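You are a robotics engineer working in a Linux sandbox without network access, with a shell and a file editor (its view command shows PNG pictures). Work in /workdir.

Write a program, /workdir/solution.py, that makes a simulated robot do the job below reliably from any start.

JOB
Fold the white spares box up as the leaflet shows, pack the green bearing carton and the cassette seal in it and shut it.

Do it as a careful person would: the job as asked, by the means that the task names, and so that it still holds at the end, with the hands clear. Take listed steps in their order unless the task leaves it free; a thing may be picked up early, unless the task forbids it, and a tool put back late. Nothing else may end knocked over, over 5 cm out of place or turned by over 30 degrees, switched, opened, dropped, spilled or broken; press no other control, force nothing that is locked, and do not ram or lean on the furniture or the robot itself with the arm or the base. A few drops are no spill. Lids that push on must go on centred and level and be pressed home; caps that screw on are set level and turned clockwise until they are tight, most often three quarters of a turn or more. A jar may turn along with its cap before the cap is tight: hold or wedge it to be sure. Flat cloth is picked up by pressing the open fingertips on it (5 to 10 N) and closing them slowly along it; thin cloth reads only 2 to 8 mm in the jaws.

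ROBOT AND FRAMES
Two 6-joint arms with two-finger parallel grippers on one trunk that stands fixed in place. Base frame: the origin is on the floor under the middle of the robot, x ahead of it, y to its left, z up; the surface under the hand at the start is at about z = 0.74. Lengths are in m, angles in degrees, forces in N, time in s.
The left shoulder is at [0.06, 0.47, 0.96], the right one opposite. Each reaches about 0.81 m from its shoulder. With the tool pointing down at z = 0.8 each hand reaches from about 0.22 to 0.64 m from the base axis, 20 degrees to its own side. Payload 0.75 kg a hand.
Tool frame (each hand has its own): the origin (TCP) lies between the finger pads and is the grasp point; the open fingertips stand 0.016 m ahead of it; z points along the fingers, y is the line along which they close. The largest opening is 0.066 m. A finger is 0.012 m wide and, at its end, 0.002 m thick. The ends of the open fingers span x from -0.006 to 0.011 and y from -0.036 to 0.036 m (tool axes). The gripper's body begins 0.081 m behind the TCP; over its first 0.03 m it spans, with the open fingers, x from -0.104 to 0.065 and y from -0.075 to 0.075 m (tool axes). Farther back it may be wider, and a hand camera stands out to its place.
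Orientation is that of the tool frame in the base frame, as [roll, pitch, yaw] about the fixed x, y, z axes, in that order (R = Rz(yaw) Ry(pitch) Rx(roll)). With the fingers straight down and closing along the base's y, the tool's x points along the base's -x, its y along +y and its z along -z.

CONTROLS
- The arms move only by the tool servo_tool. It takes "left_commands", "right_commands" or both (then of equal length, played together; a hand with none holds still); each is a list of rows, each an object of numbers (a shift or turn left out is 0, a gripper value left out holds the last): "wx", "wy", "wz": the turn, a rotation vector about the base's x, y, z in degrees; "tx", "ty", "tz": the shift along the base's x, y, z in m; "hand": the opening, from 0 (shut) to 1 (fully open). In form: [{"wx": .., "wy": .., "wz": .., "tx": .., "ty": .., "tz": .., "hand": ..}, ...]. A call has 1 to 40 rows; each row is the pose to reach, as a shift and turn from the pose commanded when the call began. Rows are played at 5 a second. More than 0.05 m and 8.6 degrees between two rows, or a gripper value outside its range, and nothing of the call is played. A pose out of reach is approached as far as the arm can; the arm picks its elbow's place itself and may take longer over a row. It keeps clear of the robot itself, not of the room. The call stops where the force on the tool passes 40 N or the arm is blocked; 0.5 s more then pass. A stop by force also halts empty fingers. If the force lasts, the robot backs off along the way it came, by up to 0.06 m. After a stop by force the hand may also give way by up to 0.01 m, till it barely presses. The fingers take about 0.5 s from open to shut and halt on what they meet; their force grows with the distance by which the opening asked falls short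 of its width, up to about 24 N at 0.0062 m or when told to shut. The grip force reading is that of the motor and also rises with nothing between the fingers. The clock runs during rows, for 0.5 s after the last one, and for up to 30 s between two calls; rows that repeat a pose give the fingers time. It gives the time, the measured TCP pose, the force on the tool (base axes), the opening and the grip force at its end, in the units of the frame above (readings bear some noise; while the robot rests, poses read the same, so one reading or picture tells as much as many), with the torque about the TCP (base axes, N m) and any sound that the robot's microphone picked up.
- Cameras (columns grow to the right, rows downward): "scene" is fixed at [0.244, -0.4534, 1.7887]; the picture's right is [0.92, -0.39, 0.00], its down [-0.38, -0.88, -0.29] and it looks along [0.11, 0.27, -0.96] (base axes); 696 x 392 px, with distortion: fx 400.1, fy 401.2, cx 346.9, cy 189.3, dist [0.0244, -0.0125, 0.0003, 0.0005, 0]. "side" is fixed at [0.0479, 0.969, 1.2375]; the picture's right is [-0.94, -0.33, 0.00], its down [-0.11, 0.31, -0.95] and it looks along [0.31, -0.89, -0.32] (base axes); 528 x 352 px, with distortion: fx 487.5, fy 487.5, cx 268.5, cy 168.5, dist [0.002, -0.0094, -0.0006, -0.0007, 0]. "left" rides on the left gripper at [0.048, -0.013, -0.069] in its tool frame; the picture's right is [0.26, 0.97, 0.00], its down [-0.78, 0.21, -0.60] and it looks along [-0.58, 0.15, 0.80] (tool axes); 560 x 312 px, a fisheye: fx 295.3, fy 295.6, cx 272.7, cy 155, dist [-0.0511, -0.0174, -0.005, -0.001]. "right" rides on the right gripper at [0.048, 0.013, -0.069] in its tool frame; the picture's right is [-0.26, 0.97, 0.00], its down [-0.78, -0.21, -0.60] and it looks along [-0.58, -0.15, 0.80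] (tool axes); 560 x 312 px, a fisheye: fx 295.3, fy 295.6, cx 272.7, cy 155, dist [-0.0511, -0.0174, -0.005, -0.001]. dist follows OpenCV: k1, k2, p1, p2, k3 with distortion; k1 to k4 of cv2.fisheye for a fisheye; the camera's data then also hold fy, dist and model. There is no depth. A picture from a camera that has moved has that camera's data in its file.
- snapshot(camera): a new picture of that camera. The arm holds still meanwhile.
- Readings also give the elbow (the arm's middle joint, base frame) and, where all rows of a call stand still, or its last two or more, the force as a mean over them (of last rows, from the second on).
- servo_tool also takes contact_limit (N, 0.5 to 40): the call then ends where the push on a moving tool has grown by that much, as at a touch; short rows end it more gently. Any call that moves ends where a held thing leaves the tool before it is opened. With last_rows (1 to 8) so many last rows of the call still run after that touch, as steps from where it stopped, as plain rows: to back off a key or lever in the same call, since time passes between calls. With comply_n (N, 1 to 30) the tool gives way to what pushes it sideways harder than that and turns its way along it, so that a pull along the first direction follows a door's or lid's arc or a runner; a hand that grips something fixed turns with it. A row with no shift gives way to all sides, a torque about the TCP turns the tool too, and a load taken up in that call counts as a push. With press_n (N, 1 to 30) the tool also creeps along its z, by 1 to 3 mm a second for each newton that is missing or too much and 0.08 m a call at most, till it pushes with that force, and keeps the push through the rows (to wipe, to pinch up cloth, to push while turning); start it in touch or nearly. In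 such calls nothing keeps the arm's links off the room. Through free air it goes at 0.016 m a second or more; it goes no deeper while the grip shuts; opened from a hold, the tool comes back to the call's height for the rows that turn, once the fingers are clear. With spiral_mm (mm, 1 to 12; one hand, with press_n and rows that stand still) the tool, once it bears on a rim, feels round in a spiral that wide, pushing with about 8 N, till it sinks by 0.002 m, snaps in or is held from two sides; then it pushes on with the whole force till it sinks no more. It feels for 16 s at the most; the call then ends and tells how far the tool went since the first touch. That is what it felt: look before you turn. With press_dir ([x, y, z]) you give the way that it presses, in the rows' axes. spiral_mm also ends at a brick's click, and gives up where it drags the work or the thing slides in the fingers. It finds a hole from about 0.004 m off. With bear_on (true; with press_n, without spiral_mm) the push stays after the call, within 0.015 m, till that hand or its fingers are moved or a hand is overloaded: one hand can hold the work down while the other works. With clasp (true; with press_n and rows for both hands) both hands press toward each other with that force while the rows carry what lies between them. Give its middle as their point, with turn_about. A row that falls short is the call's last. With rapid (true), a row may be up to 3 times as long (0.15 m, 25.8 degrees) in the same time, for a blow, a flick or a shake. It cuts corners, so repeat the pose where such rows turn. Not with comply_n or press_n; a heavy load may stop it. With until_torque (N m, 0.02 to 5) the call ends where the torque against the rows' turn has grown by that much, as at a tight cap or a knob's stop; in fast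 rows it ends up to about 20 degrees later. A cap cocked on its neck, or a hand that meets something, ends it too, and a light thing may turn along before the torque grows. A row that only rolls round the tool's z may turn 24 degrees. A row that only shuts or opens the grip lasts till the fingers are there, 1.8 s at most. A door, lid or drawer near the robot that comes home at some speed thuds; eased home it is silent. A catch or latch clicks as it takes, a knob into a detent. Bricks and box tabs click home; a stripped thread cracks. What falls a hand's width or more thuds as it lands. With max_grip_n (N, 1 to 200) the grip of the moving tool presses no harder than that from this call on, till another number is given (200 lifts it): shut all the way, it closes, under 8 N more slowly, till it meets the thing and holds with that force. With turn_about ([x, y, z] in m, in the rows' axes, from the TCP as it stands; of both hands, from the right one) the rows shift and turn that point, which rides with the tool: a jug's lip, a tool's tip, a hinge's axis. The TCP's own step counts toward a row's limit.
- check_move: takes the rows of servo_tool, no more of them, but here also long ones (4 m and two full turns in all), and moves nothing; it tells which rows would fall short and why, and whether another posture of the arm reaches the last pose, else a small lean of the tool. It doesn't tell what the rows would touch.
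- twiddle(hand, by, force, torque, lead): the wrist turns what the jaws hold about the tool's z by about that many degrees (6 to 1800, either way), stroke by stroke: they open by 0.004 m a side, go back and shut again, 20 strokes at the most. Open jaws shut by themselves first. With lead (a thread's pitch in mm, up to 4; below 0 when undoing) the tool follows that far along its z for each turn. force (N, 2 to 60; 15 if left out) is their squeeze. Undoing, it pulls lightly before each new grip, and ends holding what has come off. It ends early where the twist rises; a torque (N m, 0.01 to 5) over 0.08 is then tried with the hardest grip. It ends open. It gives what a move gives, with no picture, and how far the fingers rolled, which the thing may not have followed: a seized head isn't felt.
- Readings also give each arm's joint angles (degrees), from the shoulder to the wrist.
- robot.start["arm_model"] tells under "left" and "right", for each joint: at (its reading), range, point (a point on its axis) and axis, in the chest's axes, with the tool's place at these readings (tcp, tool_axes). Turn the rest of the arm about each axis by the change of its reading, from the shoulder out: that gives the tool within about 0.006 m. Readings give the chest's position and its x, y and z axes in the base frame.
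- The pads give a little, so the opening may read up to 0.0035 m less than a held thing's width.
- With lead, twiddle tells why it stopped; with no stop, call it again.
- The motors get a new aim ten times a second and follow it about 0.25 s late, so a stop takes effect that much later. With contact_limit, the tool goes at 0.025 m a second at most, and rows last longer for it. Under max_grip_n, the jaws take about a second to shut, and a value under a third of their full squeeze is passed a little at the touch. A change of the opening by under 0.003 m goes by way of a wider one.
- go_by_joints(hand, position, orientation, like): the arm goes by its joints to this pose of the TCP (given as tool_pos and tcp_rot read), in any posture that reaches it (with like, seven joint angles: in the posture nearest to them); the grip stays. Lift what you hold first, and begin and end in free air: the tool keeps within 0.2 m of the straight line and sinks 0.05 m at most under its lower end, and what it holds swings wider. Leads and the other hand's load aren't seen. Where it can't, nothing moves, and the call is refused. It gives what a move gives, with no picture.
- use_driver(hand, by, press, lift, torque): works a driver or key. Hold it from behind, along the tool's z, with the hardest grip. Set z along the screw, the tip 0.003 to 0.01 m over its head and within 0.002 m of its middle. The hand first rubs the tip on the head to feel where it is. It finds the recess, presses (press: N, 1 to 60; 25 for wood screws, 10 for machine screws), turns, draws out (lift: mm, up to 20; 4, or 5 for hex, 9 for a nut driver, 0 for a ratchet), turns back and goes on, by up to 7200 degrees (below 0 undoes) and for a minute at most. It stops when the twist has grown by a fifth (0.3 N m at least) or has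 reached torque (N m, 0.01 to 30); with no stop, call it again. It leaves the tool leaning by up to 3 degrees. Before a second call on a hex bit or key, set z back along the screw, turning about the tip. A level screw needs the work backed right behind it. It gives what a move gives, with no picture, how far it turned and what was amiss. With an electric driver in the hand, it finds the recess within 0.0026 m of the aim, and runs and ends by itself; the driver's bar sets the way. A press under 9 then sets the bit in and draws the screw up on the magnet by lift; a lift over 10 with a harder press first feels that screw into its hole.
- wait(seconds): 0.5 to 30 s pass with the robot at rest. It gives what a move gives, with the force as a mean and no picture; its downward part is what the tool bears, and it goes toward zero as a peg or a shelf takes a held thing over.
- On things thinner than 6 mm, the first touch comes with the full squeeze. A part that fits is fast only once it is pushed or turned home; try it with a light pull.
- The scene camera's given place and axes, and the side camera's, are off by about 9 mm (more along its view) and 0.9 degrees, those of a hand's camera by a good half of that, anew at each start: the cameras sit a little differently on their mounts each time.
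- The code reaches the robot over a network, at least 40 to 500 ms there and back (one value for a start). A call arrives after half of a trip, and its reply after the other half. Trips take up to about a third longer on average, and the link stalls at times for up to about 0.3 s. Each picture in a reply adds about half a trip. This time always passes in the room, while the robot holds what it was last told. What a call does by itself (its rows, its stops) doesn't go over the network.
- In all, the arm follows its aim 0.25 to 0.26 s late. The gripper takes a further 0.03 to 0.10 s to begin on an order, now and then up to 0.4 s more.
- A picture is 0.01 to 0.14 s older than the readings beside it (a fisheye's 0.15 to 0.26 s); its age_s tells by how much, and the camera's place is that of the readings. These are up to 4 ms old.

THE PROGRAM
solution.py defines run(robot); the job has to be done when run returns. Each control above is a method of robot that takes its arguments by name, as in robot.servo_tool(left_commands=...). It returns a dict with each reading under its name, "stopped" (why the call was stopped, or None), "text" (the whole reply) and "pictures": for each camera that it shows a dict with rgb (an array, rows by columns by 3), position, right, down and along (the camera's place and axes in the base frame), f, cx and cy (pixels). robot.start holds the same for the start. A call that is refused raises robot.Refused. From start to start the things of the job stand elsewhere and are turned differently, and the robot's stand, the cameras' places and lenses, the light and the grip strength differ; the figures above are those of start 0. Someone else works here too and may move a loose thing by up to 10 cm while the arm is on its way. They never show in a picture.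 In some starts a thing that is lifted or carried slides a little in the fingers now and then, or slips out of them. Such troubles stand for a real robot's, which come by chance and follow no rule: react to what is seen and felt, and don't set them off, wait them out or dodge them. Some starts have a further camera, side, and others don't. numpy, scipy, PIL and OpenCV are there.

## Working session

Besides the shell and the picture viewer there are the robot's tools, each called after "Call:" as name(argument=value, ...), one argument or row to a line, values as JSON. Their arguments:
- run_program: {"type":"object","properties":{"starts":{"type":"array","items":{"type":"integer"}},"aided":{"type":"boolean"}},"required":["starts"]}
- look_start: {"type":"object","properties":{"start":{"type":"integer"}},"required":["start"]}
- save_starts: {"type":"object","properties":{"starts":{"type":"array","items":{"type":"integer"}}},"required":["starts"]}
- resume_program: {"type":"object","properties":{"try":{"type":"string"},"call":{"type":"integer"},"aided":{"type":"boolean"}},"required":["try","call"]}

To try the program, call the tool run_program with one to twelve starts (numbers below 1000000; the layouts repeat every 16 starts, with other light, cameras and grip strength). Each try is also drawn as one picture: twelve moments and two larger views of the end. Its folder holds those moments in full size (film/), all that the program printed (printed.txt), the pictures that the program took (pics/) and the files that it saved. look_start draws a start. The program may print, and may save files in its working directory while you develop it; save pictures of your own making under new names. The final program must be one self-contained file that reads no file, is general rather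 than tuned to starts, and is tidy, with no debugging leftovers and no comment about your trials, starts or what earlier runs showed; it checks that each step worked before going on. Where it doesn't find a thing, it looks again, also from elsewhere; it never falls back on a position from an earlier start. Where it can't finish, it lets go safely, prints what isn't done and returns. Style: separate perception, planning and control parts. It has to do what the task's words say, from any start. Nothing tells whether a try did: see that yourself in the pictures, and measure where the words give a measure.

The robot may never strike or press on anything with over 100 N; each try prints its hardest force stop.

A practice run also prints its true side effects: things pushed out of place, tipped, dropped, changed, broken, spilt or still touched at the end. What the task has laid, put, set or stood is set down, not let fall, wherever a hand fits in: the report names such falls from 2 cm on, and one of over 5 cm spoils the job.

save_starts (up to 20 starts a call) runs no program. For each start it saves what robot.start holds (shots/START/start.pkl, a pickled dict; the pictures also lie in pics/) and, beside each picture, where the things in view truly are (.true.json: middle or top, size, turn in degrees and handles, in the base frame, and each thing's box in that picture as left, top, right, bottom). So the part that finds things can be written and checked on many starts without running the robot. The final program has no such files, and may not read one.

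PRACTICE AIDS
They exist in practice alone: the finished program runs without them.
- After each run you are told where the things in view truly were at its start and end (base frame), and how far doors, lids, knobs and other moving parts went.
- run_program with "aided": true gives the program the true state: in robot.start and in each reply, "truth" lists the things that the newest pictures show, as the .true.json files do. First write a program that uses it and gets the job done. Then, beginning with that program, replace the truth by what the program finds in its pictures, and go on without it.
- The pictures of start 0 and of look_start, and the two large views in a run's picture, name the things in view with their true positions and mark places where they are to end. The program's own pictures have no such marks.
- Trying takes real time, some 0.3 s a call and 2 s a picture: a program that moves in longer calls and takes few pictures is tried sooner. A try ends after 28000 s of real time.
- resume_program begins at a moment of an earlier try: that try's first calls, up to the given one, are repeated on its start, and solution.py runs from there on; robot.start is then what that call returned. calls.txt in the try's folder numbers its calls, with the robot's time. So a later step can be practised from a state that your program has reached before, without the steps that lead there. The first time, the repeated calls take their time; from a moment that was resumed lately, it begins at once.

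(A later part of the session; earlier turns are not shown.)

Call:
run_program(
  starts=[11,2,4,13,0,8,6,15],
  aided=true,
)

```text
start 11: the program ran to its end; ended at 1203 s after 471 calls; force stops 0; side effects: none; picture: runs/053_start11/film.png
truly, at the start (base frame, m): white spares box middle [0.476, -0.253, 0.741], turned 171.0 degrees; green bearing carton middle [0.411, 0.088, 0.754], turned -12.0 degrees; white spares box inside top [0.475, -0.254, 0.743], turned 171.0 degrees; cassette seal middle [0.436, 0.18, 0.752], turned 165.0 degrees; white spares box back wall middle [0.455, -0.378, 0.741], turned to -0.0 degrees (shut 90.0, open 0.0); white spares box right side middle [0.356, -0.233, 0.741], turned to 0.0 degrees (shut 90.0, open 0.0); white spares box right back ear middle [0.335, -0.357, 0.741], turned to 0.0 degrees (shut 90.0, open 0.0); white spares box left side middle [0.596, -0.273, 0.741], turned to 0.0 degrees (shut 90.0, open 0.0); white spares box left back ear middle [0.575, -0.397, 0.741], turned to 0.0 degrees (shut 90.0, open 0.0); white spares box lid middle [0.435, -0.498, 0.741], turned to 0.0 degrees (shut 90.0, open 0.0); white spares box front wall middle [0.496, -0.128, 0.741], turned to -0.0 degrees (shut 90.0, open 0.0); blue order tray middle [0.423, 0.134, 0.746], turned -15.0 degrees; white spares box right lid wing middle [0.324, -0.483, 0.741], turned to 0.0 degrees (shut 90.0, open 0.0); white spares box right front ear middle [0.377, -0.107, 0.741], turned to -0.0 degrees (shut 90.0, open 0.0); white spares box wall top middle [0.501, -0.1, 0.741], turned to -0.0 degrees (shut 90.0, open 0.0); white spares box left lid wing middle [0.545, -0.519, 0.741], turned to 0.0 degrees (shut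 90.0, open 0.0)
truly, at the end (base frame, m): white spares box middle [0.379, -0.147, 0.741], turned -173.0 degrees; green bearing carton middle [0.411, 0.088, 0.754], turned -12.0 degrees; white spares box inside top [0.379, -0.149, 0.743], turned -173.0 degrees; cassette seal middle [0.436, 0.18, 0.752], turned 165.0 degrees; teal t-shirt middle [0.423, 0.452, 0.794], its own corners (two of the hem, then the upper outer ends) [[0.483, 0.459, 0.746], [0.472, 0.485, 0.745], [0.504, 0.453, 0.758], [0.461, 0.548, 0.783]], the middle of its top edge [0.403, 0.502, 0.848], 10% lying open; white spares box right lid wing middle [0.297, -0.41, 0.742], turned to 1.0 degrees (shut 90.0, open 0.0); white spares box lid flap middle [0.421, -0.51, 0.742], turned to 0.0 degrees (shut 90.0, open 0.0); white spares box lid middle [0.408, -0.394, 0.742], turned to -0.0 degrees (shut 90.0, open 0.0); grey laundry tote middle [0.53, 0.44, 0.782], turned 180.0 degrees; white spares box right back ear middle [0.32, -0.256, 0.769], turned to 84.9 degrees (shut 90.0, open 0.0); white spares box left lid wing middle [0.519, -0.385, 0.742], turned to 1.4 degrees (shut 90.0, open 0.0); white spares box back wall middle [0.394, -0.273, 0.742], turned to 0.0 degrees (shut 90.0, open 0.0); white spares box left back ear middle [0.461, -0.239, 0.769], turned to 85.3 degrees (shut 90.0, open 0.0); red t-shirt middle [0.64, 0.431, 0.796], its own corners (two of the hem, then the upper outer ends) [[0.701, 0.368, 0.745], [0.694, 0.415, 0.746], [0.643, 0.55, 0.745], [0.736, 0.431, 0.745]], the middle of its top edge [0.634, 0.498, 0.817], 12% lying open
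truly, parts that move: white spares box back wall turns from 90 (shut) to 0 (open) degrees: -0 at the start, -1 to 12.5 on the way, 0 at the end; white spares box right side turns from 90 (shut) to 0 (open) degrees: 0 at the start, -0.1 to 142.2 on the way, 84.7 at the end; white spares box right back ear turns from 90 (shut) to 0 (open) degrees: 0 at the start, -13.2 to 137.2 on the way, 84.9 at the end; white spares box left side turns from 90 (shut) to 0 (open) degrees: 0 at the start, -0.2 to 142.7 on the way, 85.1 at the end; white spares box left back ear turns from 90 (shut) to 0 (open) degrees: 0 at the start, -14.2 to 141.7 on the way, 85.3 at the end; white spares box lid turns from 90 (shut) to 0 (open) degrees: 0 at the start, -0.1 to 0.2 on the way, -0 at the end; white spares box front wall turns from 90 (shut) to 0 (open) degrees: -0 at the start, -1.3 to 90.6 on the way, 51.2 at the end; white spares box right lid wing turns from 90 (shut) to 0 (open) degrees: 0 at the start, 0 to 1.4 on the way, 1 at the end
Stopped: tries used. Not done: roll the inner wall over until its tabs click; crease the lid; raise the back w
END call 471 t 1202.9 {'front': 51, 'rim': 33, 'inner': 75, 'back': 0, 'lid': 0, 'flap': 0, 'far': 89, 'ffe': 82, 'fbe': 85, 'fw': 1

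start 2: the program ran to its end; ended at 1309 s after 525 calls; force stops 0; side effects: none; picture: runs/053_start2/film.png
truly, at the start (base frame, m): white spares box middle [0.404, -0.057, 0.741], turned -151.0 degrees; green bearing carton middle [0.59, 0.235, 0.754], turned 68.0 degrees; white spares box inside top [0.404, -0.058, 0.743], turned -151.0 degrees; cassette seal middle [0.503, 0.275, 0.752], turned -115.0 degrees; white spares box right side middle [0.297, -0.116, 0.741], turned to 0.0 degrees (shut 90.0, open 0.0); white spares box right front ear middle [0.236, -0.004, 0.741], turned to -0.0 degrees (shut 90.0, open 0.0); white spares box front wall middle [0.342, 0.054, 0.741], turned to -0.0 degrees (shut 90.0, open 0.0); white spares box inner wall middle [0.315, 0.103, 0.741], turned to 0.0 degrees (shut 90.0, open 0.0); white spares box wall top middle [0.328, 0.079, 0.741], turned to -0.0 degrees (shut 90.0, open 0.0); blue order tray middle [0.547, 0.255, 0.746], turned 65.0 degrees; white spares box left front ear middle [0.448, 0.114, 0.741], turned to -0.0 degrees (shut 90.0, open 0.0); white spares box right back ear middle [0.359, -0.226, 0.741], turned to 0.0 degrees (shut 90.0, open 0.0); teal t-shirt middle [0.422, 0.553, 0.794], its own corners (two of the hem, then the upper outer ends) [[0.482, 0.559, 0.746], [0.471, 0.585, 0.745], [0.503, 0.553, 0.758], [0.461, 0.648, 0.783]], the middle of its top edge [0.403, 0.602, 0.848], 10% lying open; white spares box back wall middle [0.465, -0.168, 0.741], turned to -0.0 degrees (shut 90.0, open 0.0); white spares box left side middle [0.51, 0.002, 0.741], turned to 0.0 degrees (shut 90.0, open 0.0); grey laundry tote middle [0.53, 0.54, 0.782], turned -180.0 degrees
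truly, at the end (base frame, m): white spares box middle [0.371, -0.141, 0.741], turned -172.0 degrees; green bearing carton middle [0.59, 0.235, 0.754], turned 68.0 degrees; white spares box inside top [0.371, -0.143, 0.743], turned -172.0 degrees; cassette seal middle [0.503, 0.275, 0.752], turned -115.0 degrees; teal t-shirt middle [0.422, 0.553, 0.794], its own corners (two of the hem, then the upper outer ends) [[0.482, 0.559, 0.746], [0.471, 0.585, 0.745], [0.503, 0.553, 0.758], [0.461, 0.648, 0.783]], the middle of its top edge [0.403, 0.602, 0.848], 10% lying open; white spares box right lid wing middle [0.294, -0.406, 0.742], turned to 0.9 degrees (shut 90.0, open 0.0); white spares box lid flap middle [0.42, -0.503, 0.742], turned to 0.1 degrees (shut 90.0, open 0.0); white spares box lid middle [0.405, -0.387, 0.741], turned to -0.0 degrees (shut 90.0, open 0.0); grey laundry tote middle [0.53, 0.54, 0.782], turned -180.0 degrees; white spares box right back ear middle [0.314, -0.251, 0.769], turned to 85.1 degrees (shut 90.0, open 0.0); white spares box left lid wing middle [0.516, -0.376, 0.742], turned to 1.2 degrees (shut 90.0, open 0.0); white spares box back wall middle [0.388, -0.267, 0.741], turned to -0.0 degrees (shut 90.0, open 0.0); red t-shirt middle [0.64, 0.531, 0.796], its own corners (two of the hem, then the upper outer ends) [[0.701, 0.468, 0.745], [0.694, 0.516, 0.746], [0.643, 0.65, 0.745], [0.735, 0.531, 0.745]], the middle of its top edge [0.634, 0.599, 0.817], 12% lying open; white spares box left back ear middle [0.455, -0.232, 0.769], turned to 84.9 degrees (shut 90.0, open 0.0)
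truly, parts that move: white spares box right side turns from 90 (shut) to 0 (open) degrees: 0 at the start, 0 to 142 on the way, 84.6 at the end; white spares box right front ear turns from 90 (shut) to 0 (open) degrees: -0 at the start, -12.5 to 128.7 on the way, 83.1 at the end; white spares box front wall turns from 90 (shut) to 0 (open) degrees: -0 at the start, -1.7 to 91.4 on the way, 51.8 at the end; white spares box inner wall turns from 90 (shut) to 0 (open) degrees: 0 at the start, 0 to 119.7 on the way, 70.7 at the end; white spares box wall top turns from 90 (shut) to 0 (open) degrees: -0 at the start, -0.2 to 67.1 on the way, 34.1 at the end; white spares box left front ear turns from 90 (shut) to 0 (open) degrees: -0 at the start, -14.9 to 128.8 on the way, 83.7 at the end; white spares box right back ear turns from 90 (shut) to 0 (open) degrees: 0 at the start, -12.7 to 141.3 on the way, 85.1 at the end; white spares box back wall turns from 90 (shut) to 0 (open) degrees: -0 at the start, -1 to 14 on the way, -0 at the end
setback: the right hand finds no posture with enough room
Stopped: tries used. Not done: roll the inner wall over until its tabs click; crease the lid; raise the back w
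END call 525 t None {'front': 47, 'rim': 47, 'inner': 48, 'back': 0, 'lid': 0, 'flap': 0, 'far': 86, 'ffe': 81, 'fbe': 86, 'fw': 1

start 4: the program ran to its end; ended at 1272 s after 493 calls; force stops 1, the hardest at 40 N; side effects: none; picture: runs/053_start4/film.png
truly, at the start (base frame, m): white spares box middle [0.414, -0.09, 0.741], turned 140.0 degrees; green bearing carton middle [0.505, 0.299, 0.754], turned 95.0 degrees; white spares box inside top [0.413, -0.092, 0.743], turned 140.0 degrees; cassette seal middle [0.409, 0.296, 0.752], turned -88.0 degrees; white spares box right side middle [0.321, -0.012, 0.741], turned to 0.0 degrees (shut 90.0, open 0.0); white spares box right back ear middle [0.24, -0.109, 0.741], turned to 0.0 degrees (shut 90.0, open 0.0); white spares box back wall middle [0.333, -0.188, 0.741], turned to -0.0 degrees (shut 90.0, open 0.0); white spares box right front ear middle [0.403, 0.085, 0.741], turned to 0.0 degrees (shut 90.0, open 0.0); white spares box right lid wing middle [0.167, -0.212, 0.741], turned to 0.0 degrees (shut 90.0, open 0.0); white spares box front wall middle [0.495, 0.007, 0.741], turned to -0.0 degrees (shut 90.0, open 0.0); white spares box lid middle [0.255, -0.281, 0.741], turned to -0.0 degrees (shut 90.0, open 0.0); white spares box wall top middle [0.514, 0.029, 0.741], turned to -0.0 degrees (shut 90.0, open 0.0); white spares box left side middle [0.508, -0.168, 0.741], turned to -0.0 degrees (shut 90.0, open 0.0); white spares box left back ear middle [0.427, -0.265, 0.741], turned to 0.0 degrees (shut 90.0, open 0.0); white spares box inner wall middle [0.532, 0.05, 0.741], turned to -0.0 degrees (shut 90.0, open 0.0); white spares box left lid wing middle [0.339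, -0.355, 0.741], turned to 0.0 degrees (shut 90.0, open 0.0)
truly, at the end (base frame, m): white spares box middle [0.367, -0.14, 0.742], turned -174.0 degrees; green bearing carton middle [0.505, 0.299, 0.754], turned 95.0 degrees; white spares box inside top [0.367, -0.142, 0.743], turned -174.0 degrees; cassette seal middle [0.409, 0.296, 0.752], turned -88.0 degrees; teal t-shirt middle [0.422, 0.553, 0.794], its own corners (two of the hem, then the upper outer ends) [[0.482, 0.559, 0.746], [0.471, 0.585, 0.745], [0.503, 0.553, 0.758], [0.461, 0.648, 0.783]], the middle of its top edge [0.403, 0.602, 0.848], 10% lying open; white spares box lid flap middle [0.408, -0.503, 0.742], turned to 0.0 degrees (shut 90.0, open 0.0); white spares box right lid wing middle [0.284, -0.403, 0.742], turned to 0.9 degrees (shut 90.0, open 0.0); white spares box lid middle [0.395, -0.387, 0.741], turned to 0.0 degrees (shut 90.0, open 0.0); grey laundry tote middle [0.53, 0.54, 0.782], turned -180.0 degrees; white spares box right back ear middle [0.31, -0.248, 0.767], turned to 85.0 degrees (shut 90.0, open 0.0); white spares box left lid wing middle [0.506, -0.378, 0.742], turned to 0.9 degrees (shut 90.0, open 0.0); white spares box back wall middle [0.381, -0.266, 0.741], turned to -0.0 degrees (shut 90.0, open 0.0); blue order tray middle [0.457, 0.298, 0.746], turned 92.0 degrees; white spares box left back ear middle [0.447, -0.233, 0.767], turned to 84.6 degrees (shut 90.0, open 0.0); red t-shirt middle [0.64, 0.531, 0.796], its own corners (two of the hem, then the upper outer ends) [[0.701, 0.468, 0.745], [0.694, 0.516, 0.746], [0.643, 0.65, 0.745], [0.735, 0.531, 0.745]], the middle of its top edge [0.634, 0.599, 0.817], 12% lying open; orange cloth middle [0.611,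 -0.698, 0.758], its own corners [[0.596, -0.715, 0.741], [0.55, -0.639, 0.741], [0.631, -0.608, 0.741], [0.65, -0.773, 0.741]], 26% lying open
truly, parts that move: white spares box right side turns from 90 (shut) to 0 (open) degrees: 0 at the start, 0 to 144.4 on the way, 89.2 at the end; white spares box right back ear turns from 90 (shut) to 0 (open) degrees: 0 at the start, -19.3 to 141 on the way, 85 at the end; white spares box back wall turns from 90 (shut) to 0 (open) degrees: -0 at the start, -0.9 to 11.8 on the way, -0 at the end; white spares box right front ear turns from 90 (shut) to 0 (open) degrees: 0 at the start, -18.9 to 127.8 on the way, 89.6 at the end; white spares box right lid wing turns from 90 (shut) to 0 (open) degrees: 0 at the start, 0 to 1.4 on the way, 0.9 at the end; white spares box front wall turns from 90 (shut) to 0 (open) degrees: -0 at the start, -1.2 to 91.4 on the way, 89.5 at the end; white spares box lid turns from 90 (shut) to 0 (open) degrees: -0 at the start, -0.3 to 0.2 on the way, 0 at the end; white spares box wall top turns from 90 (shut) to 0 (open) degrees: -0 at the start, -0.2 to 83.9 on the way, 83.8 at the end
setback: stopped in row 3 (left hand): the force on the tool passed its limit at 40 N (the readings are from a
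Stopped: tries used. Not done: roll the inner wall over until its tabs click; crease the lid; raise the back w
END call 493 t 1272.0 {'front': 86, 'rim': 28, 'inner': 70, 'back': 0, 'lid': 0, 'flap': 0, 'far': 92, 'ffe': 84, 'fbe': 83, 'fw': 0

start 13: the program ran to its end; ended at 1380 s after 578 calls; force stops 1, the hardest at 40 N; side effects: none; picture: runs/053_start13/film.png
truly, at the start (base frame, m): white spares box middle [0.493, -0.195, 0.741], turned -162.0 degrees; green bearing carton middle [0.456, 0.095, 0.754], turned -37.0 degrees; white spares box inside top [0.494, -0.197, 0.743], turned -162.0 degrees; cassette seal middle [0.518, 0.168, 0.752], turned 140.0 degrees; white spares box right side middle [0.377, -0.233, 0.741], turned to 0.0 degrees (shut 90.0, open 0.0); white spares box right back ear middle [0.416, -0.353, 0.741], turned to 0.0 degrees (shut 90.0, open 0.0); white spares box right front ear middle [0.338, -0.111, 0.741], turned to -0.0 degrees (shut 90.0, open 0.0); white spares box back wall middle [0.532, -0.316, 0.741], turned to -0.0 degrees (shut 90.0, open 0.0); white spares box inner wall middle [0.437, -0.021, 0.741], turned to 0.0 degrees (shut 90.0, open 0.0); white spares box front wall middle [0.454, -0.075, 0.741], turned to -0.0 degrees (shut 90.0, open 0.0); blue order tray middle [0.487, 0.131, 0.746], turned -40.0 degrees; white spares box wall top middle [0.445, -0.048, 0.741], turned to -0.0 degrees (shut 90.0, open 0.0); white spares box left side middle [0.609, -0.158, 0.741], turned to 0.0 degrees (shut 90.0, open 0.0); white spares box right lid wing middle [0.464, -0.469, 0.741], turned to 0.0 degrees (shut 90.0, open 0.0); white spares box left back ear middle [0.647, -0.278, 0.741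], turned to 0.0 degrees (shut 90.0, open 0.0); white spares box lid middle [0.569, -0.432, 0.741], turned to 0.0 degrees (shut 90.0, open 0.0)
truly, at the end (base frame, m): white spares box middle [0.406, -0.128, 0.741], turned -172.0 degrees; green bearing carton middle [0.456, 0.095, 0.754], turned -37.0 degrees; white spares box inside top [0.406, -0.13, 0.743], turned -172.0 degrees; cassette seal middle [0.518, 0.168, 0.752], turned 140.0 degrees; white spares box right lid wing middle [0.331, -0.393, 0.742], turned to 0.1 degrees (shut 90.0, open 0.0); white spares box lid flap middle [0.458, -0.49, 0.742], turned to 0.0 degrees (shut 90.0, open 0.0); teal t-shirt middle [0.523, 0.452, 0.794], its own corners (two of the hem, then the upper outer ends) [[0.583, 0.459, 0.746], [0.572, 0.485, 0.745], [0.604, 0.453, 0.758], [0.561, 0.548, 0.783]], the middle of its top edge [0.503, 0.502, 0.848], 10% lying open; white spares box lid middle [0.441, -0.374, 0.742], turned to -0.0 degrees (shut 90.0, open 0.0); white spares box right back ear middle [0.351, -0.238, 0.768], turned to 85.0 degrees (shut 90.0, open 0.0); white spares box back wall middle [0.424, -0.254, 0.742], turned to 0.0 degrees (shut 90.0, open 0.0); white spares box left lid wing middle [0.552, -0.361, 0.742], turned to 0.9 degrees (shut 90.0, open 0.0); grey laundry tote middle [0.63, 0.44, 0.782], turned 180.0 degrees
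truly, parts that move: white spares box right side turns from 90 (shut) to 0 (open) degrees: 0 at the start, 0 to 146.6 on the way, 87.5 at the end; white spares box right back ear turns from 90 (shut) to 0 (open) degrees: 0 at the start, -25.5 to 141.3 on the way, 85 at the end; white spares box right front ear turns from 90 (shut) to 0 (open) degrees: -0 at the start, -25.1 to 127.4 on the way, 85.3 at the end; white spares box back wall turns from 90 (shut) to 0 (open) degrees: -0 at the start, -2.5 to 8.7 on the way, 0 at the end; white spares box inner wall turns from 90 (shut) to 0 (open) degrees: 0 at the start, -0.1 to 121.5 on the way, 71.7 at the end; white spares box front wall turns from 90 (shut) to 0 (open) degrees: -0 at the start, -3 to 90.6 on the way, 51.2 at the end; white spares box wall top turns from 90 (shut) to 0 (open) degrees: -0 at the start, -5.7 to 60.7 on the way, 14 at the end; white spares box left side turns from 90 (shut) to 0 (open) degrees: 0 at the start, -0.2 to 144 on the way, 85.8 at the end
setback: stopped in row 9 (right hand): the force on the tool passed its limit at 40 N (the readings are from 
Stopped: tries used. Not done: roll the inner wall over until its tabs click; crease the lid; raise the back w
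END call 578 t 1379.7 {'front': 49, 'rim': 34, 'inner': 88, 'back': 0, 'lid': 0, 'flap': 0, 'far': 89, 'ffe': 78, 'fbe': 85, 'fw': 0

start 0: the program ran to its end; ended at 1547 s after 533 calls; force stops 0; side effects: none; picture: runs/053_start0/film.png
truly, at the start (base frame, m): white spares box middle [0.514, -0.236, 0.741], turned 172.0 degrees; green bearing carton middle [0.369, 0.177, 0.754], turned -149.0 degrees; white spares box inside top [0.514, -0.237, 0.743], turned 172.0 degrees; cassette seal middle [0.414, 0.093, 0.752], turned 28.0 degrees; white spares box back wall middle [0.496, -0.361, 0.741], turned to -0.0 degrees (shut 90.0, open 0.0); white spares box right back ear middle [0.376, -0.344, 0.741], turned to 0.0 degrees (shut 90.0, open 0.0); white spares box left back ear middle [0.617, -0.378, 0.741], turned to 0.0 degrees (shut 90.0, open 0.0); white spares box lid middle [0.48, -0.482, 0.741], turned to 0.0 degrees (shut 90.0, open 0.0); white spares box right side middle [0.393, -0.219, 0.741], turned to 0.0 degrees (shut 90.0, open 0.0); blue order tray middle [0.392, 0.135, 0.746], turned -152.0 degrees; white spares box left side middle [0.634, -0.253, 0.741], turned to 0.0 degrees (shut 90.0, open 0.0); white spares box right lid wing middle [0.369, -0.47, 0.741], turned to 0.0 degrees (shut 90.0, open 0.0); white spares box left lid wing middle [0.59, -0.5, 0.741], turned to 0.0 degrees (shut 90.0, open 0.0); white spares box front wall middle [0.531, -0.11, 0.741], turned to -0.0 degrees (shut 90.0, open 0.0); box leaflet middle [0.778, -0.217, 0.873], turned -88.0 degrees; white spares box lid flap middle [0.464, -0.598, 0.741], turned to 0.0 degrees (shut 90.0, open 0.0)
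truly, at the end (base frame, m): white spares box middle [0.36, -0.146, 0.741], turned -174.0 degrees; green bearing carton middle [0.369, 0.177, 0.754], turned -149.0 degrees; white spares box inside top [0.36, -0.147, 0.743], turned -174.0 degrees; cassette seal middle [0.414, 0.093, 0.752], turned 28.0 degrees; teal t-shirt middle [0.423, 0.452, 0.794], its own corners (two of the hem, then the upper outer ends) [[0.483, 0.459, 0.746], [0.472, 0.485, 0.745], [0.504, 0.453, 0.758], [0.461, 0.548, 0.783]], the middle of its top edge [0.403, 0.502, 0.848], 10% lying open; white spares box lid flap middle [0.4, -0.509, 0.742], turned to 0.1 degrees (shut 90.0, open 0.0); white spares box right lid wing middle [0.277, -0.408, 0.742], turned to 0.8 degrees (shut 90.0, open 0.0); white spares box lid middle [0.387, -0.392, 0.741], turned to 0.0 degrees (shut 90.0, open 0.0); grey laundry tote middle [0.53, 0.44, 0.782], turned 180.0 degrees; white spares box right back ear middle [0.302, -0.253, 0.767], turned to 84.9 degrees (shut 90.0, open 0.0); white spares box left lid wing middle [0.499, -0.383, 0.742], turned to 1.1 degrees (shut 90.0, open 0.0); white spares box back wall middle [0.374, -0.272, 0.741], turned to -0.0 degrees (shut 90.0, open 0.0); white spares box left back ear middle [0.439, -0.238, 0.767], turned to 85.2 degrees (shut 90.0, open 0.0); red t-shirt middle [0.64, 0.431, 0.796], its own corners (two of the hem, then the upper outer ends) [[0.701, 0.368, 0.745], [0.694, 0.415, 0.746], [0.643, 0.55, 0.745], [0.736, 0.431, 0.745]], the middle of its top edge [0.634, 0.498, 0.817], 12% lying open
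truly, parts that move: white spares box back wall turns from 90 (shut) to 0 (open) degrees: -0 at the start, -0.9 to 10.9 on the way, -0 at the end; white spares box right back ear turns from 90 (shut) to 0 (open) degrees: 0 at the start, -13.8 to 141 on the way, 84.9 at the end; white spares box left back ear turns from 90 (shut) to 0 (open) degrees: 0 at the start, -15 to 141.1 on the way, 85.2 at the end; white spares box lid turns from 90 (shut) to 0 (open) degrees: 0 at the start, -0.1 to 3.2 on the way, 0 at the end; white spares box right side turns from 90 (shut) to 0 (open) degrees: 0 at the start, 0 to 142.5 on the way, 89 at the end; white spares box left side turns from 90 (shut) to 0 (open) degrees: 0 at the start, -0.4 to 143 on the way, 89.1 at the end; white spares box right lid wing turns from 90 (shut) to 0 (open) degrees: 0 at the start, 0 to 1.4 on the way, 0.8 at the end; white spares box left lid wing turns from 90 (shut) to 0 (open) degrees: 0 at the start, 0 to 1.4 on the way, 1.1 at the end
setback: stopped in row 2 (left hand): the held thing left the tool; the commanded pose is now the measured on
Stopped: tries used. Not done: roll the inner wall over until its tabs click; crease the lid; raise the back w
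END call 533 t None {'front': 99, 'rim': 17, 'inner': 124, 'back': 0, 'lid': 0, 'flap': 0, 'far': 92, 'ffe': 84, 'fbe': 83, 'fw':

start 8: the program ran to its end; ended at 684 s after 269 calls; force stops 3, the hardest at 40 N; side effects: none; picture: runs/053_start8/film.png
truly, at the start (base frame, m): white spares box middle [0.447, -0.102, 0.741], turned 179.0 degrees; green bearing carton middle [0.63, 0.25, 0.754], turned 57.0 degrees; white spares box inside top [0.447, -0.104, 0.743], turned 179.0 degrees; cassette seal middle [0.553, 0.307, 0.752], turned -126.0 degrees; white spares box right side middle [0.326, -0.101, 0.741], turned to 0.0 degrees (shut 90.0, open 0.0); white spares box right back ear middle [0.325, -0.227, 0.741], turned to 0.0 degrees (shut 90.0, open 0.0); white spares box back wall middle [0.446, -0.229, 0.741], turned to -0.0 degrees (shut 90.0, open 0.0); white spares box right front ear middle [0.327, 0.026, 0.741], turned to -0.0 degrees (shut 90.0, open 0.0); white spares box front wall middle [0.448, 0.024, 0.741], turned to -0.0 degrees (shut 90.0, open 0.0); white spares box left side middle [0.569, -0.103, 0.741], turned to 0.0 degrees (shut 90.0, open 0.0); white spares box left back ear middle [0.568, -0.23, 0.741], turned to 0.0 degrees (shut 90.0, open 0.0); white spares box right lid wing middle [0.333, -0.353, 0.741], turned to 0.0 degrees (shut 90.0, open 0.0); white spares box lid middle [0.445, -0.351, 0.741], turned to 0.0 degrees (shut 90.0, open 0.0); white spares box wall top middle [0.449, 0.053, 0.741], turned to -0.0 degrees (shut 90.0, open 0.0); white spares box inner wall middle [0.449, 0.081, 0.741], turned to 0.0 degrees (shut 90.0, open 0.0); blue order tray middle [0.591, 0.278, 0.746],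 turned 54.0 degrees
truly, at the end (base frame, m): white spares box middle [0.435, -0.234, 0.742], turned 160.0 degrees; green bearing carton middle [0.63, 0.25, 0.754], turned 57.0 degrees; white spares box inside top [0.435, -0.236, 0.743], turned 160.0 degrees; cassette seal middle [0.553, 0.307, 0.752], turned -126.0 degrees; white spares box lid flap middle [0.313, -0.578, 0.742], turned to 0.0 degrees (shut 90.0, open 0.0); white spares box right lid wing middle [0.246, -0.434, 0.742], turned to 0.2 degrees (shut 90.0, open 0.0); white spares box lid middle [0.352, -0.468, 0.741], turned to 0.2 degrees (shut 90.0, open 0.0); teal t-shirt middle [0.473, 0.602, 0.794], its own corners (two of the hem, then the upper outer ends) [[0.533, 0.609, 0.746], [0.522, 0.635, 0.745], [0.554, 0.603, 0.758], [0.511, 0.698, 0.783]], the middle of its top edge [0.453, 0.652, 0.848], 10% lying open; white spares box left lid wing middle [0.457, -0.509, 0.742], turned to 1.3 degrees (shut 90.0, open 0.0); white spares box right back ear middle [0.296, -0.318, 0.766], turned to -10.8 degrees (shut 90.0, open 0.0); white spares box back wall middle [0.393, -0.353, 0.742], turned to -0.2 degrees (shut 90.0, open 0.0); white spares box left back ear middle [0.49, -0.387, 0.766], turned to -7.3 degrees (shut 90.0, open 0.0); grey laundry tote middle [0.58, 0.59, 0.782], turned 180.0 degrees; white spares box right side middle [0.343, -0.201, 0.767], turned to 86.4 degrees (shut 90.0, open 0.0)
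truly, parts that move: white spares box right side turns from 90 (shut) to 0 (open) degrees: 0 at the start, 0 to 144.4 on the way, 86.4 at the end; white spares box right back ear turns from 90 (shut) to 0 (open) degrees: 0 at the start, -23 to 0.2 on the way, -10.8 at the end; white spares box back wall turns from 90 (shut) to 0 (open) degrees: -0 at the start, -2.4 to 9.8 on the way, -0.2 at the end; white spares box right front ear turns from 90 (shut) to 0 (open) degrees: -0 at the start, -23 to 1 on the way, -10.8 at the end; white spares box front wall turns from 90 (shut) to 0 (open) degrees: -0 at the start, -0.1 to 4.9 on the way, 0.3 at the end; white spares box left side turns from 90 (shut) to 0 (open) degrees: 0 at the start, -0.1 to 144.1 on the way, 84.9 at the end; white spares box left back ear turns from 90 (shut) to 0 (open) degrees: 0 at the start, -18.2 to 0.2 on the way, -7.3 at the end; white spares box right lid wing turns from 90 (shut) to 0 (open) degrees: 0 at the start, 0 to 0.2 on the way, 0.2 at the end
setback: stopped in row 9 (right hand): the force on the tool passed its limit at 40 N (the readings are from 
setback: stopped in row 9 (right hand): the force on the tool passed its limit at 40 N (the readings are from 
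Stopped: tries used. Not done: raise the near side; fold in the far back ear; fold in the near back ear; fold 
END call 269 t None {'front': 0, 'rim': 0, 'inner': 0, 'back': 0, 'lid': 0, 'flap': 0, 'far': 86, 'ffe': -7, 'fbe': -7, 'fw': 0, '

start 6: the program ran to its end; ended at 1281 s after 506 calls; force stops 0; side effects: none; picture: runs/053_start6/film.png
truly, at the start (base frame, m): white spares box middle [0.446, -0.064, 0.741], turned 169.0 degrees; green bearing carton middle [0.445, 0.346, 0.754], turned 87.0 degrees; white spares box inside top [0.446, -0.066, 0.743], turned 169.0 degrees; cassette seal middle [0.35, 0.356, 0.752], turned -96.0 degrees; white spares box right side middle [0.326, -0.042, 0.741], turned to 0.0 degrees (shut 90.0, open 0.0); white spares box right back ear middle [0.303, -0.166, 0.741], turned to 0.0 degrees (shut 90.0, open 0.0); white spares box right front ear middle [0.35, 0.083, 0.741], turned to -0.0 degrees (shut 90.0, open 0.0); white spares box back wall middle [0.423, -0.189, 0.741], turned to -0.0 degrees (shut 90.0, open 0.0); blue order tray middle [0.397, 0.351, 0.746], turned 84.0 degrees; white spares box front wall middle [0.469, 0.06, 0.741], turned to -0.0 degrees (shut 90.0, open 0.0); white spares box wall top middle [0.474, 0.088, 0.741], turned to -0.0 degrees (shut 90.0, open 0.0); white spares box inner wall middle [0.479, 0.115, 0.741], turned to 0.0 degrees (shut 90.0, open 0.0); white spares box left side middle [0.566, -0.087, 0.741], turned to 0.0 degrees (shut 90.0, open 0.0); white spares box right lid wing middle [0.29, -0.291, 0.741], turned to 0.0 degrees (shut 90.0, open 0.0); white spares box left back ear middle [0.542, -0.211, 0.741], turned to 0.0 degrees (shut 90.0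, open 0.0); white spares box lid middle [0.4, -0.309, 0.741], turned to 0.0 degrees (shut 90.0, open 0.0)
truly, at the end (base frame, m): white spares box middle [0.377, -0.153, 0.741], turned -171.0 degrees; green bearing carton middle [0.445, 0.346, 0.754], turned 87.0 degrees; white spares box inside top [0.377, -0.154, 0.743], turned -171.0 degrees; cassette seal middle [0.35, 0.356, 0.752], turned -96.0 degrees; teal t-shirt middle [0.423, 0.652, 0.794], its own corners (two of the hem, then the upper outer ends) [[0.483, 0.659, 0.746], [0.472, 0.685, 0.745], [0.504, 0.653, 0.758], [0.461, 0.748, 0.783]], the middle of its top edge [0.403, 0.702, 0.848], 10% lying open; white spares box right lid wing middle [0.304, -0.418, 0.742], turned to 0.9 degrees (shut 90.0, open 0.0); white spares box lid flap middle [0.432, -0.514, 0.742], turned to 0.2 degrees (shut 90.0, open 0.0); white spares box lid middle [0.414, -0.398, 0.742], turned to -0.0 degrees (shut 90.0, open 0.0); blue order tray middle [0.397, 0.351, 0.746], turned 84.0 degrees; grey laundry tote middle [0.53, 0.64, 0.782], turned 180.0 degrees; white spares box right back ear middle [0.322, -0.263, 0.769], turned to 84.9 degrees (shut 90.0, open 0.0); white spares box back wall middle [0.396, -0.278, 0.742], turned to 0.0 degrees (shut 90.0, open 0.0); white spares box left lid wing middle [0.525, -0.385, 0.742], turned to 1.0 degrees (shut 90.0, open 0.0); orange cloth middle [0.611, -0.598, 0.758], its own corners [[0.595, -0.616, 0.741], [0.55, -0.539, 0.741], [0.63, -0.508, 0.741], [0.65, -0.673, 0.741]], 26% lying open; red t-shirt middle [0.64, 0.631, 0.796], its own corners (two of the hem, then the upper outer ends) [[0.701, 0.568, 0.745], [0.694, 0.615, 0.746], [0.643, 0.75, 0.745], [0.736, 0.631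, 0.745]], the middle of its top edge [0.634, 0.698, 0.817], 12% lying open; white spares box left back ear middle [0.462, -0.242, 0.769], turned to 84.9 degrees (shut 90.0, open 0.0)
truly, parts that move: white spares box right side turns from 90 (shut) to 0 (open) degrees: 0 at the start, -0.3 to 143.1 on the way, 84.7 at the end; white spares box right back ear turns from 90 (shut) to 0 (open) degrees: 0 at the start, -15.3 to 141.3 on the way, 84.9 at the end; white spares box right front ear turns from 90 (shut) to 0 (open) degrees: -0 at the start, -14.9 to 127.6 on the way, 83 at the end; white spares box back wall turns from 90 (shut) to 0 (open) degrees: -0 at the start, -0.8 to 13.5 on the way, 0 at the end; white spares box front wall turns from 90 (shut) to 0 (open) degrees: -0 at the start, -1.8 to 90.5 on the way, 50.6 at the end; white spares box wall top turns from 90 (shut) to 0 (open) degrees: -0 at the start, -0.2 to 70 on the way, 33.4 at the end; white spares box inner wall turns from 90 (shut) to 0 (open) degrees: 0 at the start, 0 to 120.8 on the way, 71.2 at the end; white spares box left side turns from 90 (shut) to 0 (open) degrees: 0 at the start, -0.4 to 142.6 on the way, 84.9 at the end
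setback: the left hand cannot reach [ 0.349 -0.055  0.833]
Stopped: tries used. Not done: roll the inner wall over until its tabs click; crease the lid; raise the back w
END call 506 t 1281.0 {'front': 47, 'rim': 23, 'inner': 90, 'back': 0, 'lid': 0, 'flap': 0, 'far': 89, 'ffe': 83, 'fbe': 83, 'fw': 0

start 15: the program ran to its end; ended at 1230 s after 524 calls; force stops 0; side effects: none; picture: runs/053_start15/film.png
truly, at the start (base frame, m): white spares box middle [0.452, -0.087, 0.741], turned 178.0 degrees; green bearing carton middle [0.61, 0.301, 0.754], turned 177.0 degrees; white spares box inside top [0.451, -0.089, 0.743], turned 178.0 degrees; cassette seal middle [0.601, 0.205, 0.752], turned -6.0 degrees; white spares box right side middle [0.33, -0.082, 0.741], turned to 0.0 degrees (shut 90.0, open 0.0); white spares box right back ear middle [0.325, -0.209, 0.741], turned to 0.0 degrees (shut 90.0, open 0.0); white spares box back wall middle [0.447, -0.214, 0.741], turned to -0.0 degrees (shut 90.0, open 0.0); white spares box right front ear middle [0.335, 0.045, 0.741], turned to -0.0 degrees (shut 90.0, open 0.0); teal t-shirt middle [0.472, 0.603, 0.794], its own corners (two of the hem, then the upper outer ends) [[0.532, 0.609, 0.746], [0.521, 0.635, 0.745], [0.553, 0.603, 0.758], [0.511, 0.698, 0.783]], the middle of its top edge [0.453, 0.652, 0.848], 10% lying open; white spares box front wall middle [0.456, 0.04, 0.741], turned to -0.0 degrees (shut 90.0, open 0.0); white spares box right lid wing middle [0.33, -0.334, 0.741], turned to 0.0 degrees (shut 90.0, open 0.0); white spares box wall top middle [0.457, 0.068, 0.741], turned to -0.0 degrees (shut 90.0, open 0.0); white spares box left side middle [0.573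, -0.092, 0.741], turned to 0.0 degrees (shut 90.0, open 0.0); white spares box inner wall middle [0.458, 0.096, 0.741], turned to 0.0 degrees (shut 90.0, open 0.0); white spares box lid middle [0.442, -0.335, 0.741], turned to 0.0 degrees (shut 90.0, open 0.0); white spares box left back ear middle [0.568, -0.218, 0.741], turned to 0.0 degrees (shut 90.0, open 0.0)
truly, at the end (base frame, m): white spares box middle [0.372, -0.145, 0.741], turned -173.0 degrees; green bearing carton middle [0.61, 0.301, 0.754], turned 177.0 degrees; white spares box inside top [0.372, -0.147, 0.743], turned -173.0 degrees; cassette seal middle [0.601, 0.205, 0.752], turned -6.0 degrees; teal t-shirt middle [0.472, 0.603, 0.794], its own corners (two of the hem, then the upper outer ends) [[0.532, 0.609, 0.746], [0.521, 0.635, 0.745], [0.553, 0.603, 0.758], [0.511, 0.698, 0.783]], the middle of its top edge [0.453, 0.652, 0.848], 10% lying open; white spares box right lid wing middle [0.289, -0.408, 0.742], turned to 0.2 degrees (shut 90.0, open 0.0); white spares box lid flap middle [0.413, -0.508, 0.741], turned to 0.0 degrees (shut 90.0, open 0.0); white spares box lid middle [0.4, -0.392, 0.742], turned to -0.1 degrees (shut 90.0, open 0.0); white spares box right back ear middle [0.315, -0.253, 0.767], turned to 85.2 degrees (shut 90.0, open 0.0); grey laundry tote middle [0.58, 0.59, 0.782], turned -180.0 degrees; white spares box left lid wing middle [0.511, -0.383, 0.742], turned to 1.0 degrees (shut 90.0, open 0.0); white spares box back wall middle [0.386, -0.271, 0.742], turned to 0.1 degrees (shut 90.0, open 0.0); white spares box left back ear middle [0.451, -0.238, 0.766], turned to 85.0 degrees (shut 90.0, open 0.0)
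truly, parts that move: white spares box right side turns from 90 (shut) to 0 (open) degrees: 0 at the start, 0 to 143.9 on the way, 88.8 at the end; white spares box right back ear turns from 90 (shut) to 0 (open) degrees: 0 at the start, -17.8 to 137.1 on the way, 85.2 at the end; white spares box back wall turns from 90 (shut) to 0 (open) degrees: -0 at the start, -2.4 to 9.5 on the way, 0.1 at the end; white spares box right front ear turns from 90 (shut) to 0 (open) degrees: -0 at the start, -17.4 to 122.8 on the way, 89.6 at the end; white spares box front wall turns from 90 (shut) to 0 (open) degrees: -0 at the start, -1.9 to 90.6 on the way, 89.6 at the end; white spares box right lid wing turns from 90 (shut) to 0 (open) degrees: 0 at the start, 0 to 0.4 on the way, 0.2 at the end; white spares box wall top turns from 90 (shut) to 0 (open) degrees: -0 at the start, -0.2 to 82.5 on the way, 76.7 at the end; white spares box left side turns from 90 (shut) to 0 (open) degrees: 0 at the start, -0.5 to 143.7 on the way, 90.3 at the end
Stopped: tries used. Not done: roll the inner wall over until its tabs click; crease the lid; raise the back w
END call 524 t None {'front': 73, 'rim': 12, 'inner': 81, 'back': 0, 'lid': 0, 'flap': 0, 'far': 91, 'ffe': 83, 'fbe': 86, 'fw': 0
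```

```bash
cd /workdir; for s in 11 2 4 13 0 8 6 15; do echo -n "$s: "; grep TRIAL runs/053_start$s/log.txt | awk '{printf "%s:%s(%s) ",$2,substr($3,1,1),$5}'; echo; echo -n "    "; grep '^== ' runs/053_start$s/log.txt | sed -e 's/== \([0-9]*\).*call \([0-9]*\) t=\(.*\)\..*/\1:\2@\3/' | tr '\n' ' '; echo; done
```

```text
11: A:s(0.0) B:s(0.0) C:h(13.0) D:s(0.0) E:s(0.0) F:s(box) G:s(in) H:h(12.0) 
    0:18@44 1:184@392 2:212@473 3:224@516 4:236@558 5:267@640 6:287@703 7:312@782 8:334@860 9:370@948 
2: A:h(13.0) B:s(0.0) C:h(13.0) D:s(0.0) E:s(0.0) F:s(box) G:s(in) H:h(12.0) 
    0:18@53 1:228@515 2:276@636 3:288@680 4:302@725 5:335@820 6:359@895 7:386@977 8:405@1044 9:430@1101 
4: A:h(13.0) B:s(0.0) C:h(13.0) D:h(12.0) E:s(0.0) F:h(13.0) G:h(0.0) H:h(0.0) 
    0:18@50 1:182@383 2:214@471 3:229@519 4:241@564 5:271@650 6:292@715 7:318@808 8:339@878 9:364@938 
13: A:s(0.0) B:s(0.0) C:h(13.0) D:h(12.0) E:s(0.0) F:s(box) G:s(in) H:h(12.0) 
    0:18@45 1:230@468 2:277@586 3:289@630 4:318@718 5:350@802 6:371@865 7:397@945 8:419@1013 9:443@1068 
0: A:s(0.0) B:s(0.0) C:h(13.0) D:h(11.0) E:s(0.0) F:s(box) G:s(in) H:h(12.0) 
    0:18@53 1:189@483 2:238@624 3:251@674 4:263@721 5:296@819 6:320@900 7:348@994 8:388@1126 9:411@1200 
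8: A:s(0.0) B:s(0.0) C:h(13.0) D:h(12.0) E:s(0.0) F:s(box) G:h(14.0) H:h(13.0) 
    0:18@47 1:171@372 2:198@453 3:228@535 
6: A:s(0.0) B:s(0.0) C:h(13.0) D:h(12.0) E:s(0.0) F:s(box) G:s(in) H:h(13.0) 
    0:18@51 1:188@411 2:217@492 3:229@535 4:241@578 5:274@669 6:294@729 7:318@805 8:356@917 9:381@982 
15: A:s(0.0) B:s(0.0) C:h(13.0) D:s(0.0) E:s(0.0) F:h(14.0) G:h(14.0) H:h(13.0) 
    0:18@49 1:171@341 2:215@455 3:227@498 4:240@541 5:274@641 6:300@715 7:326@785 8:347@852 9:383@939 
```

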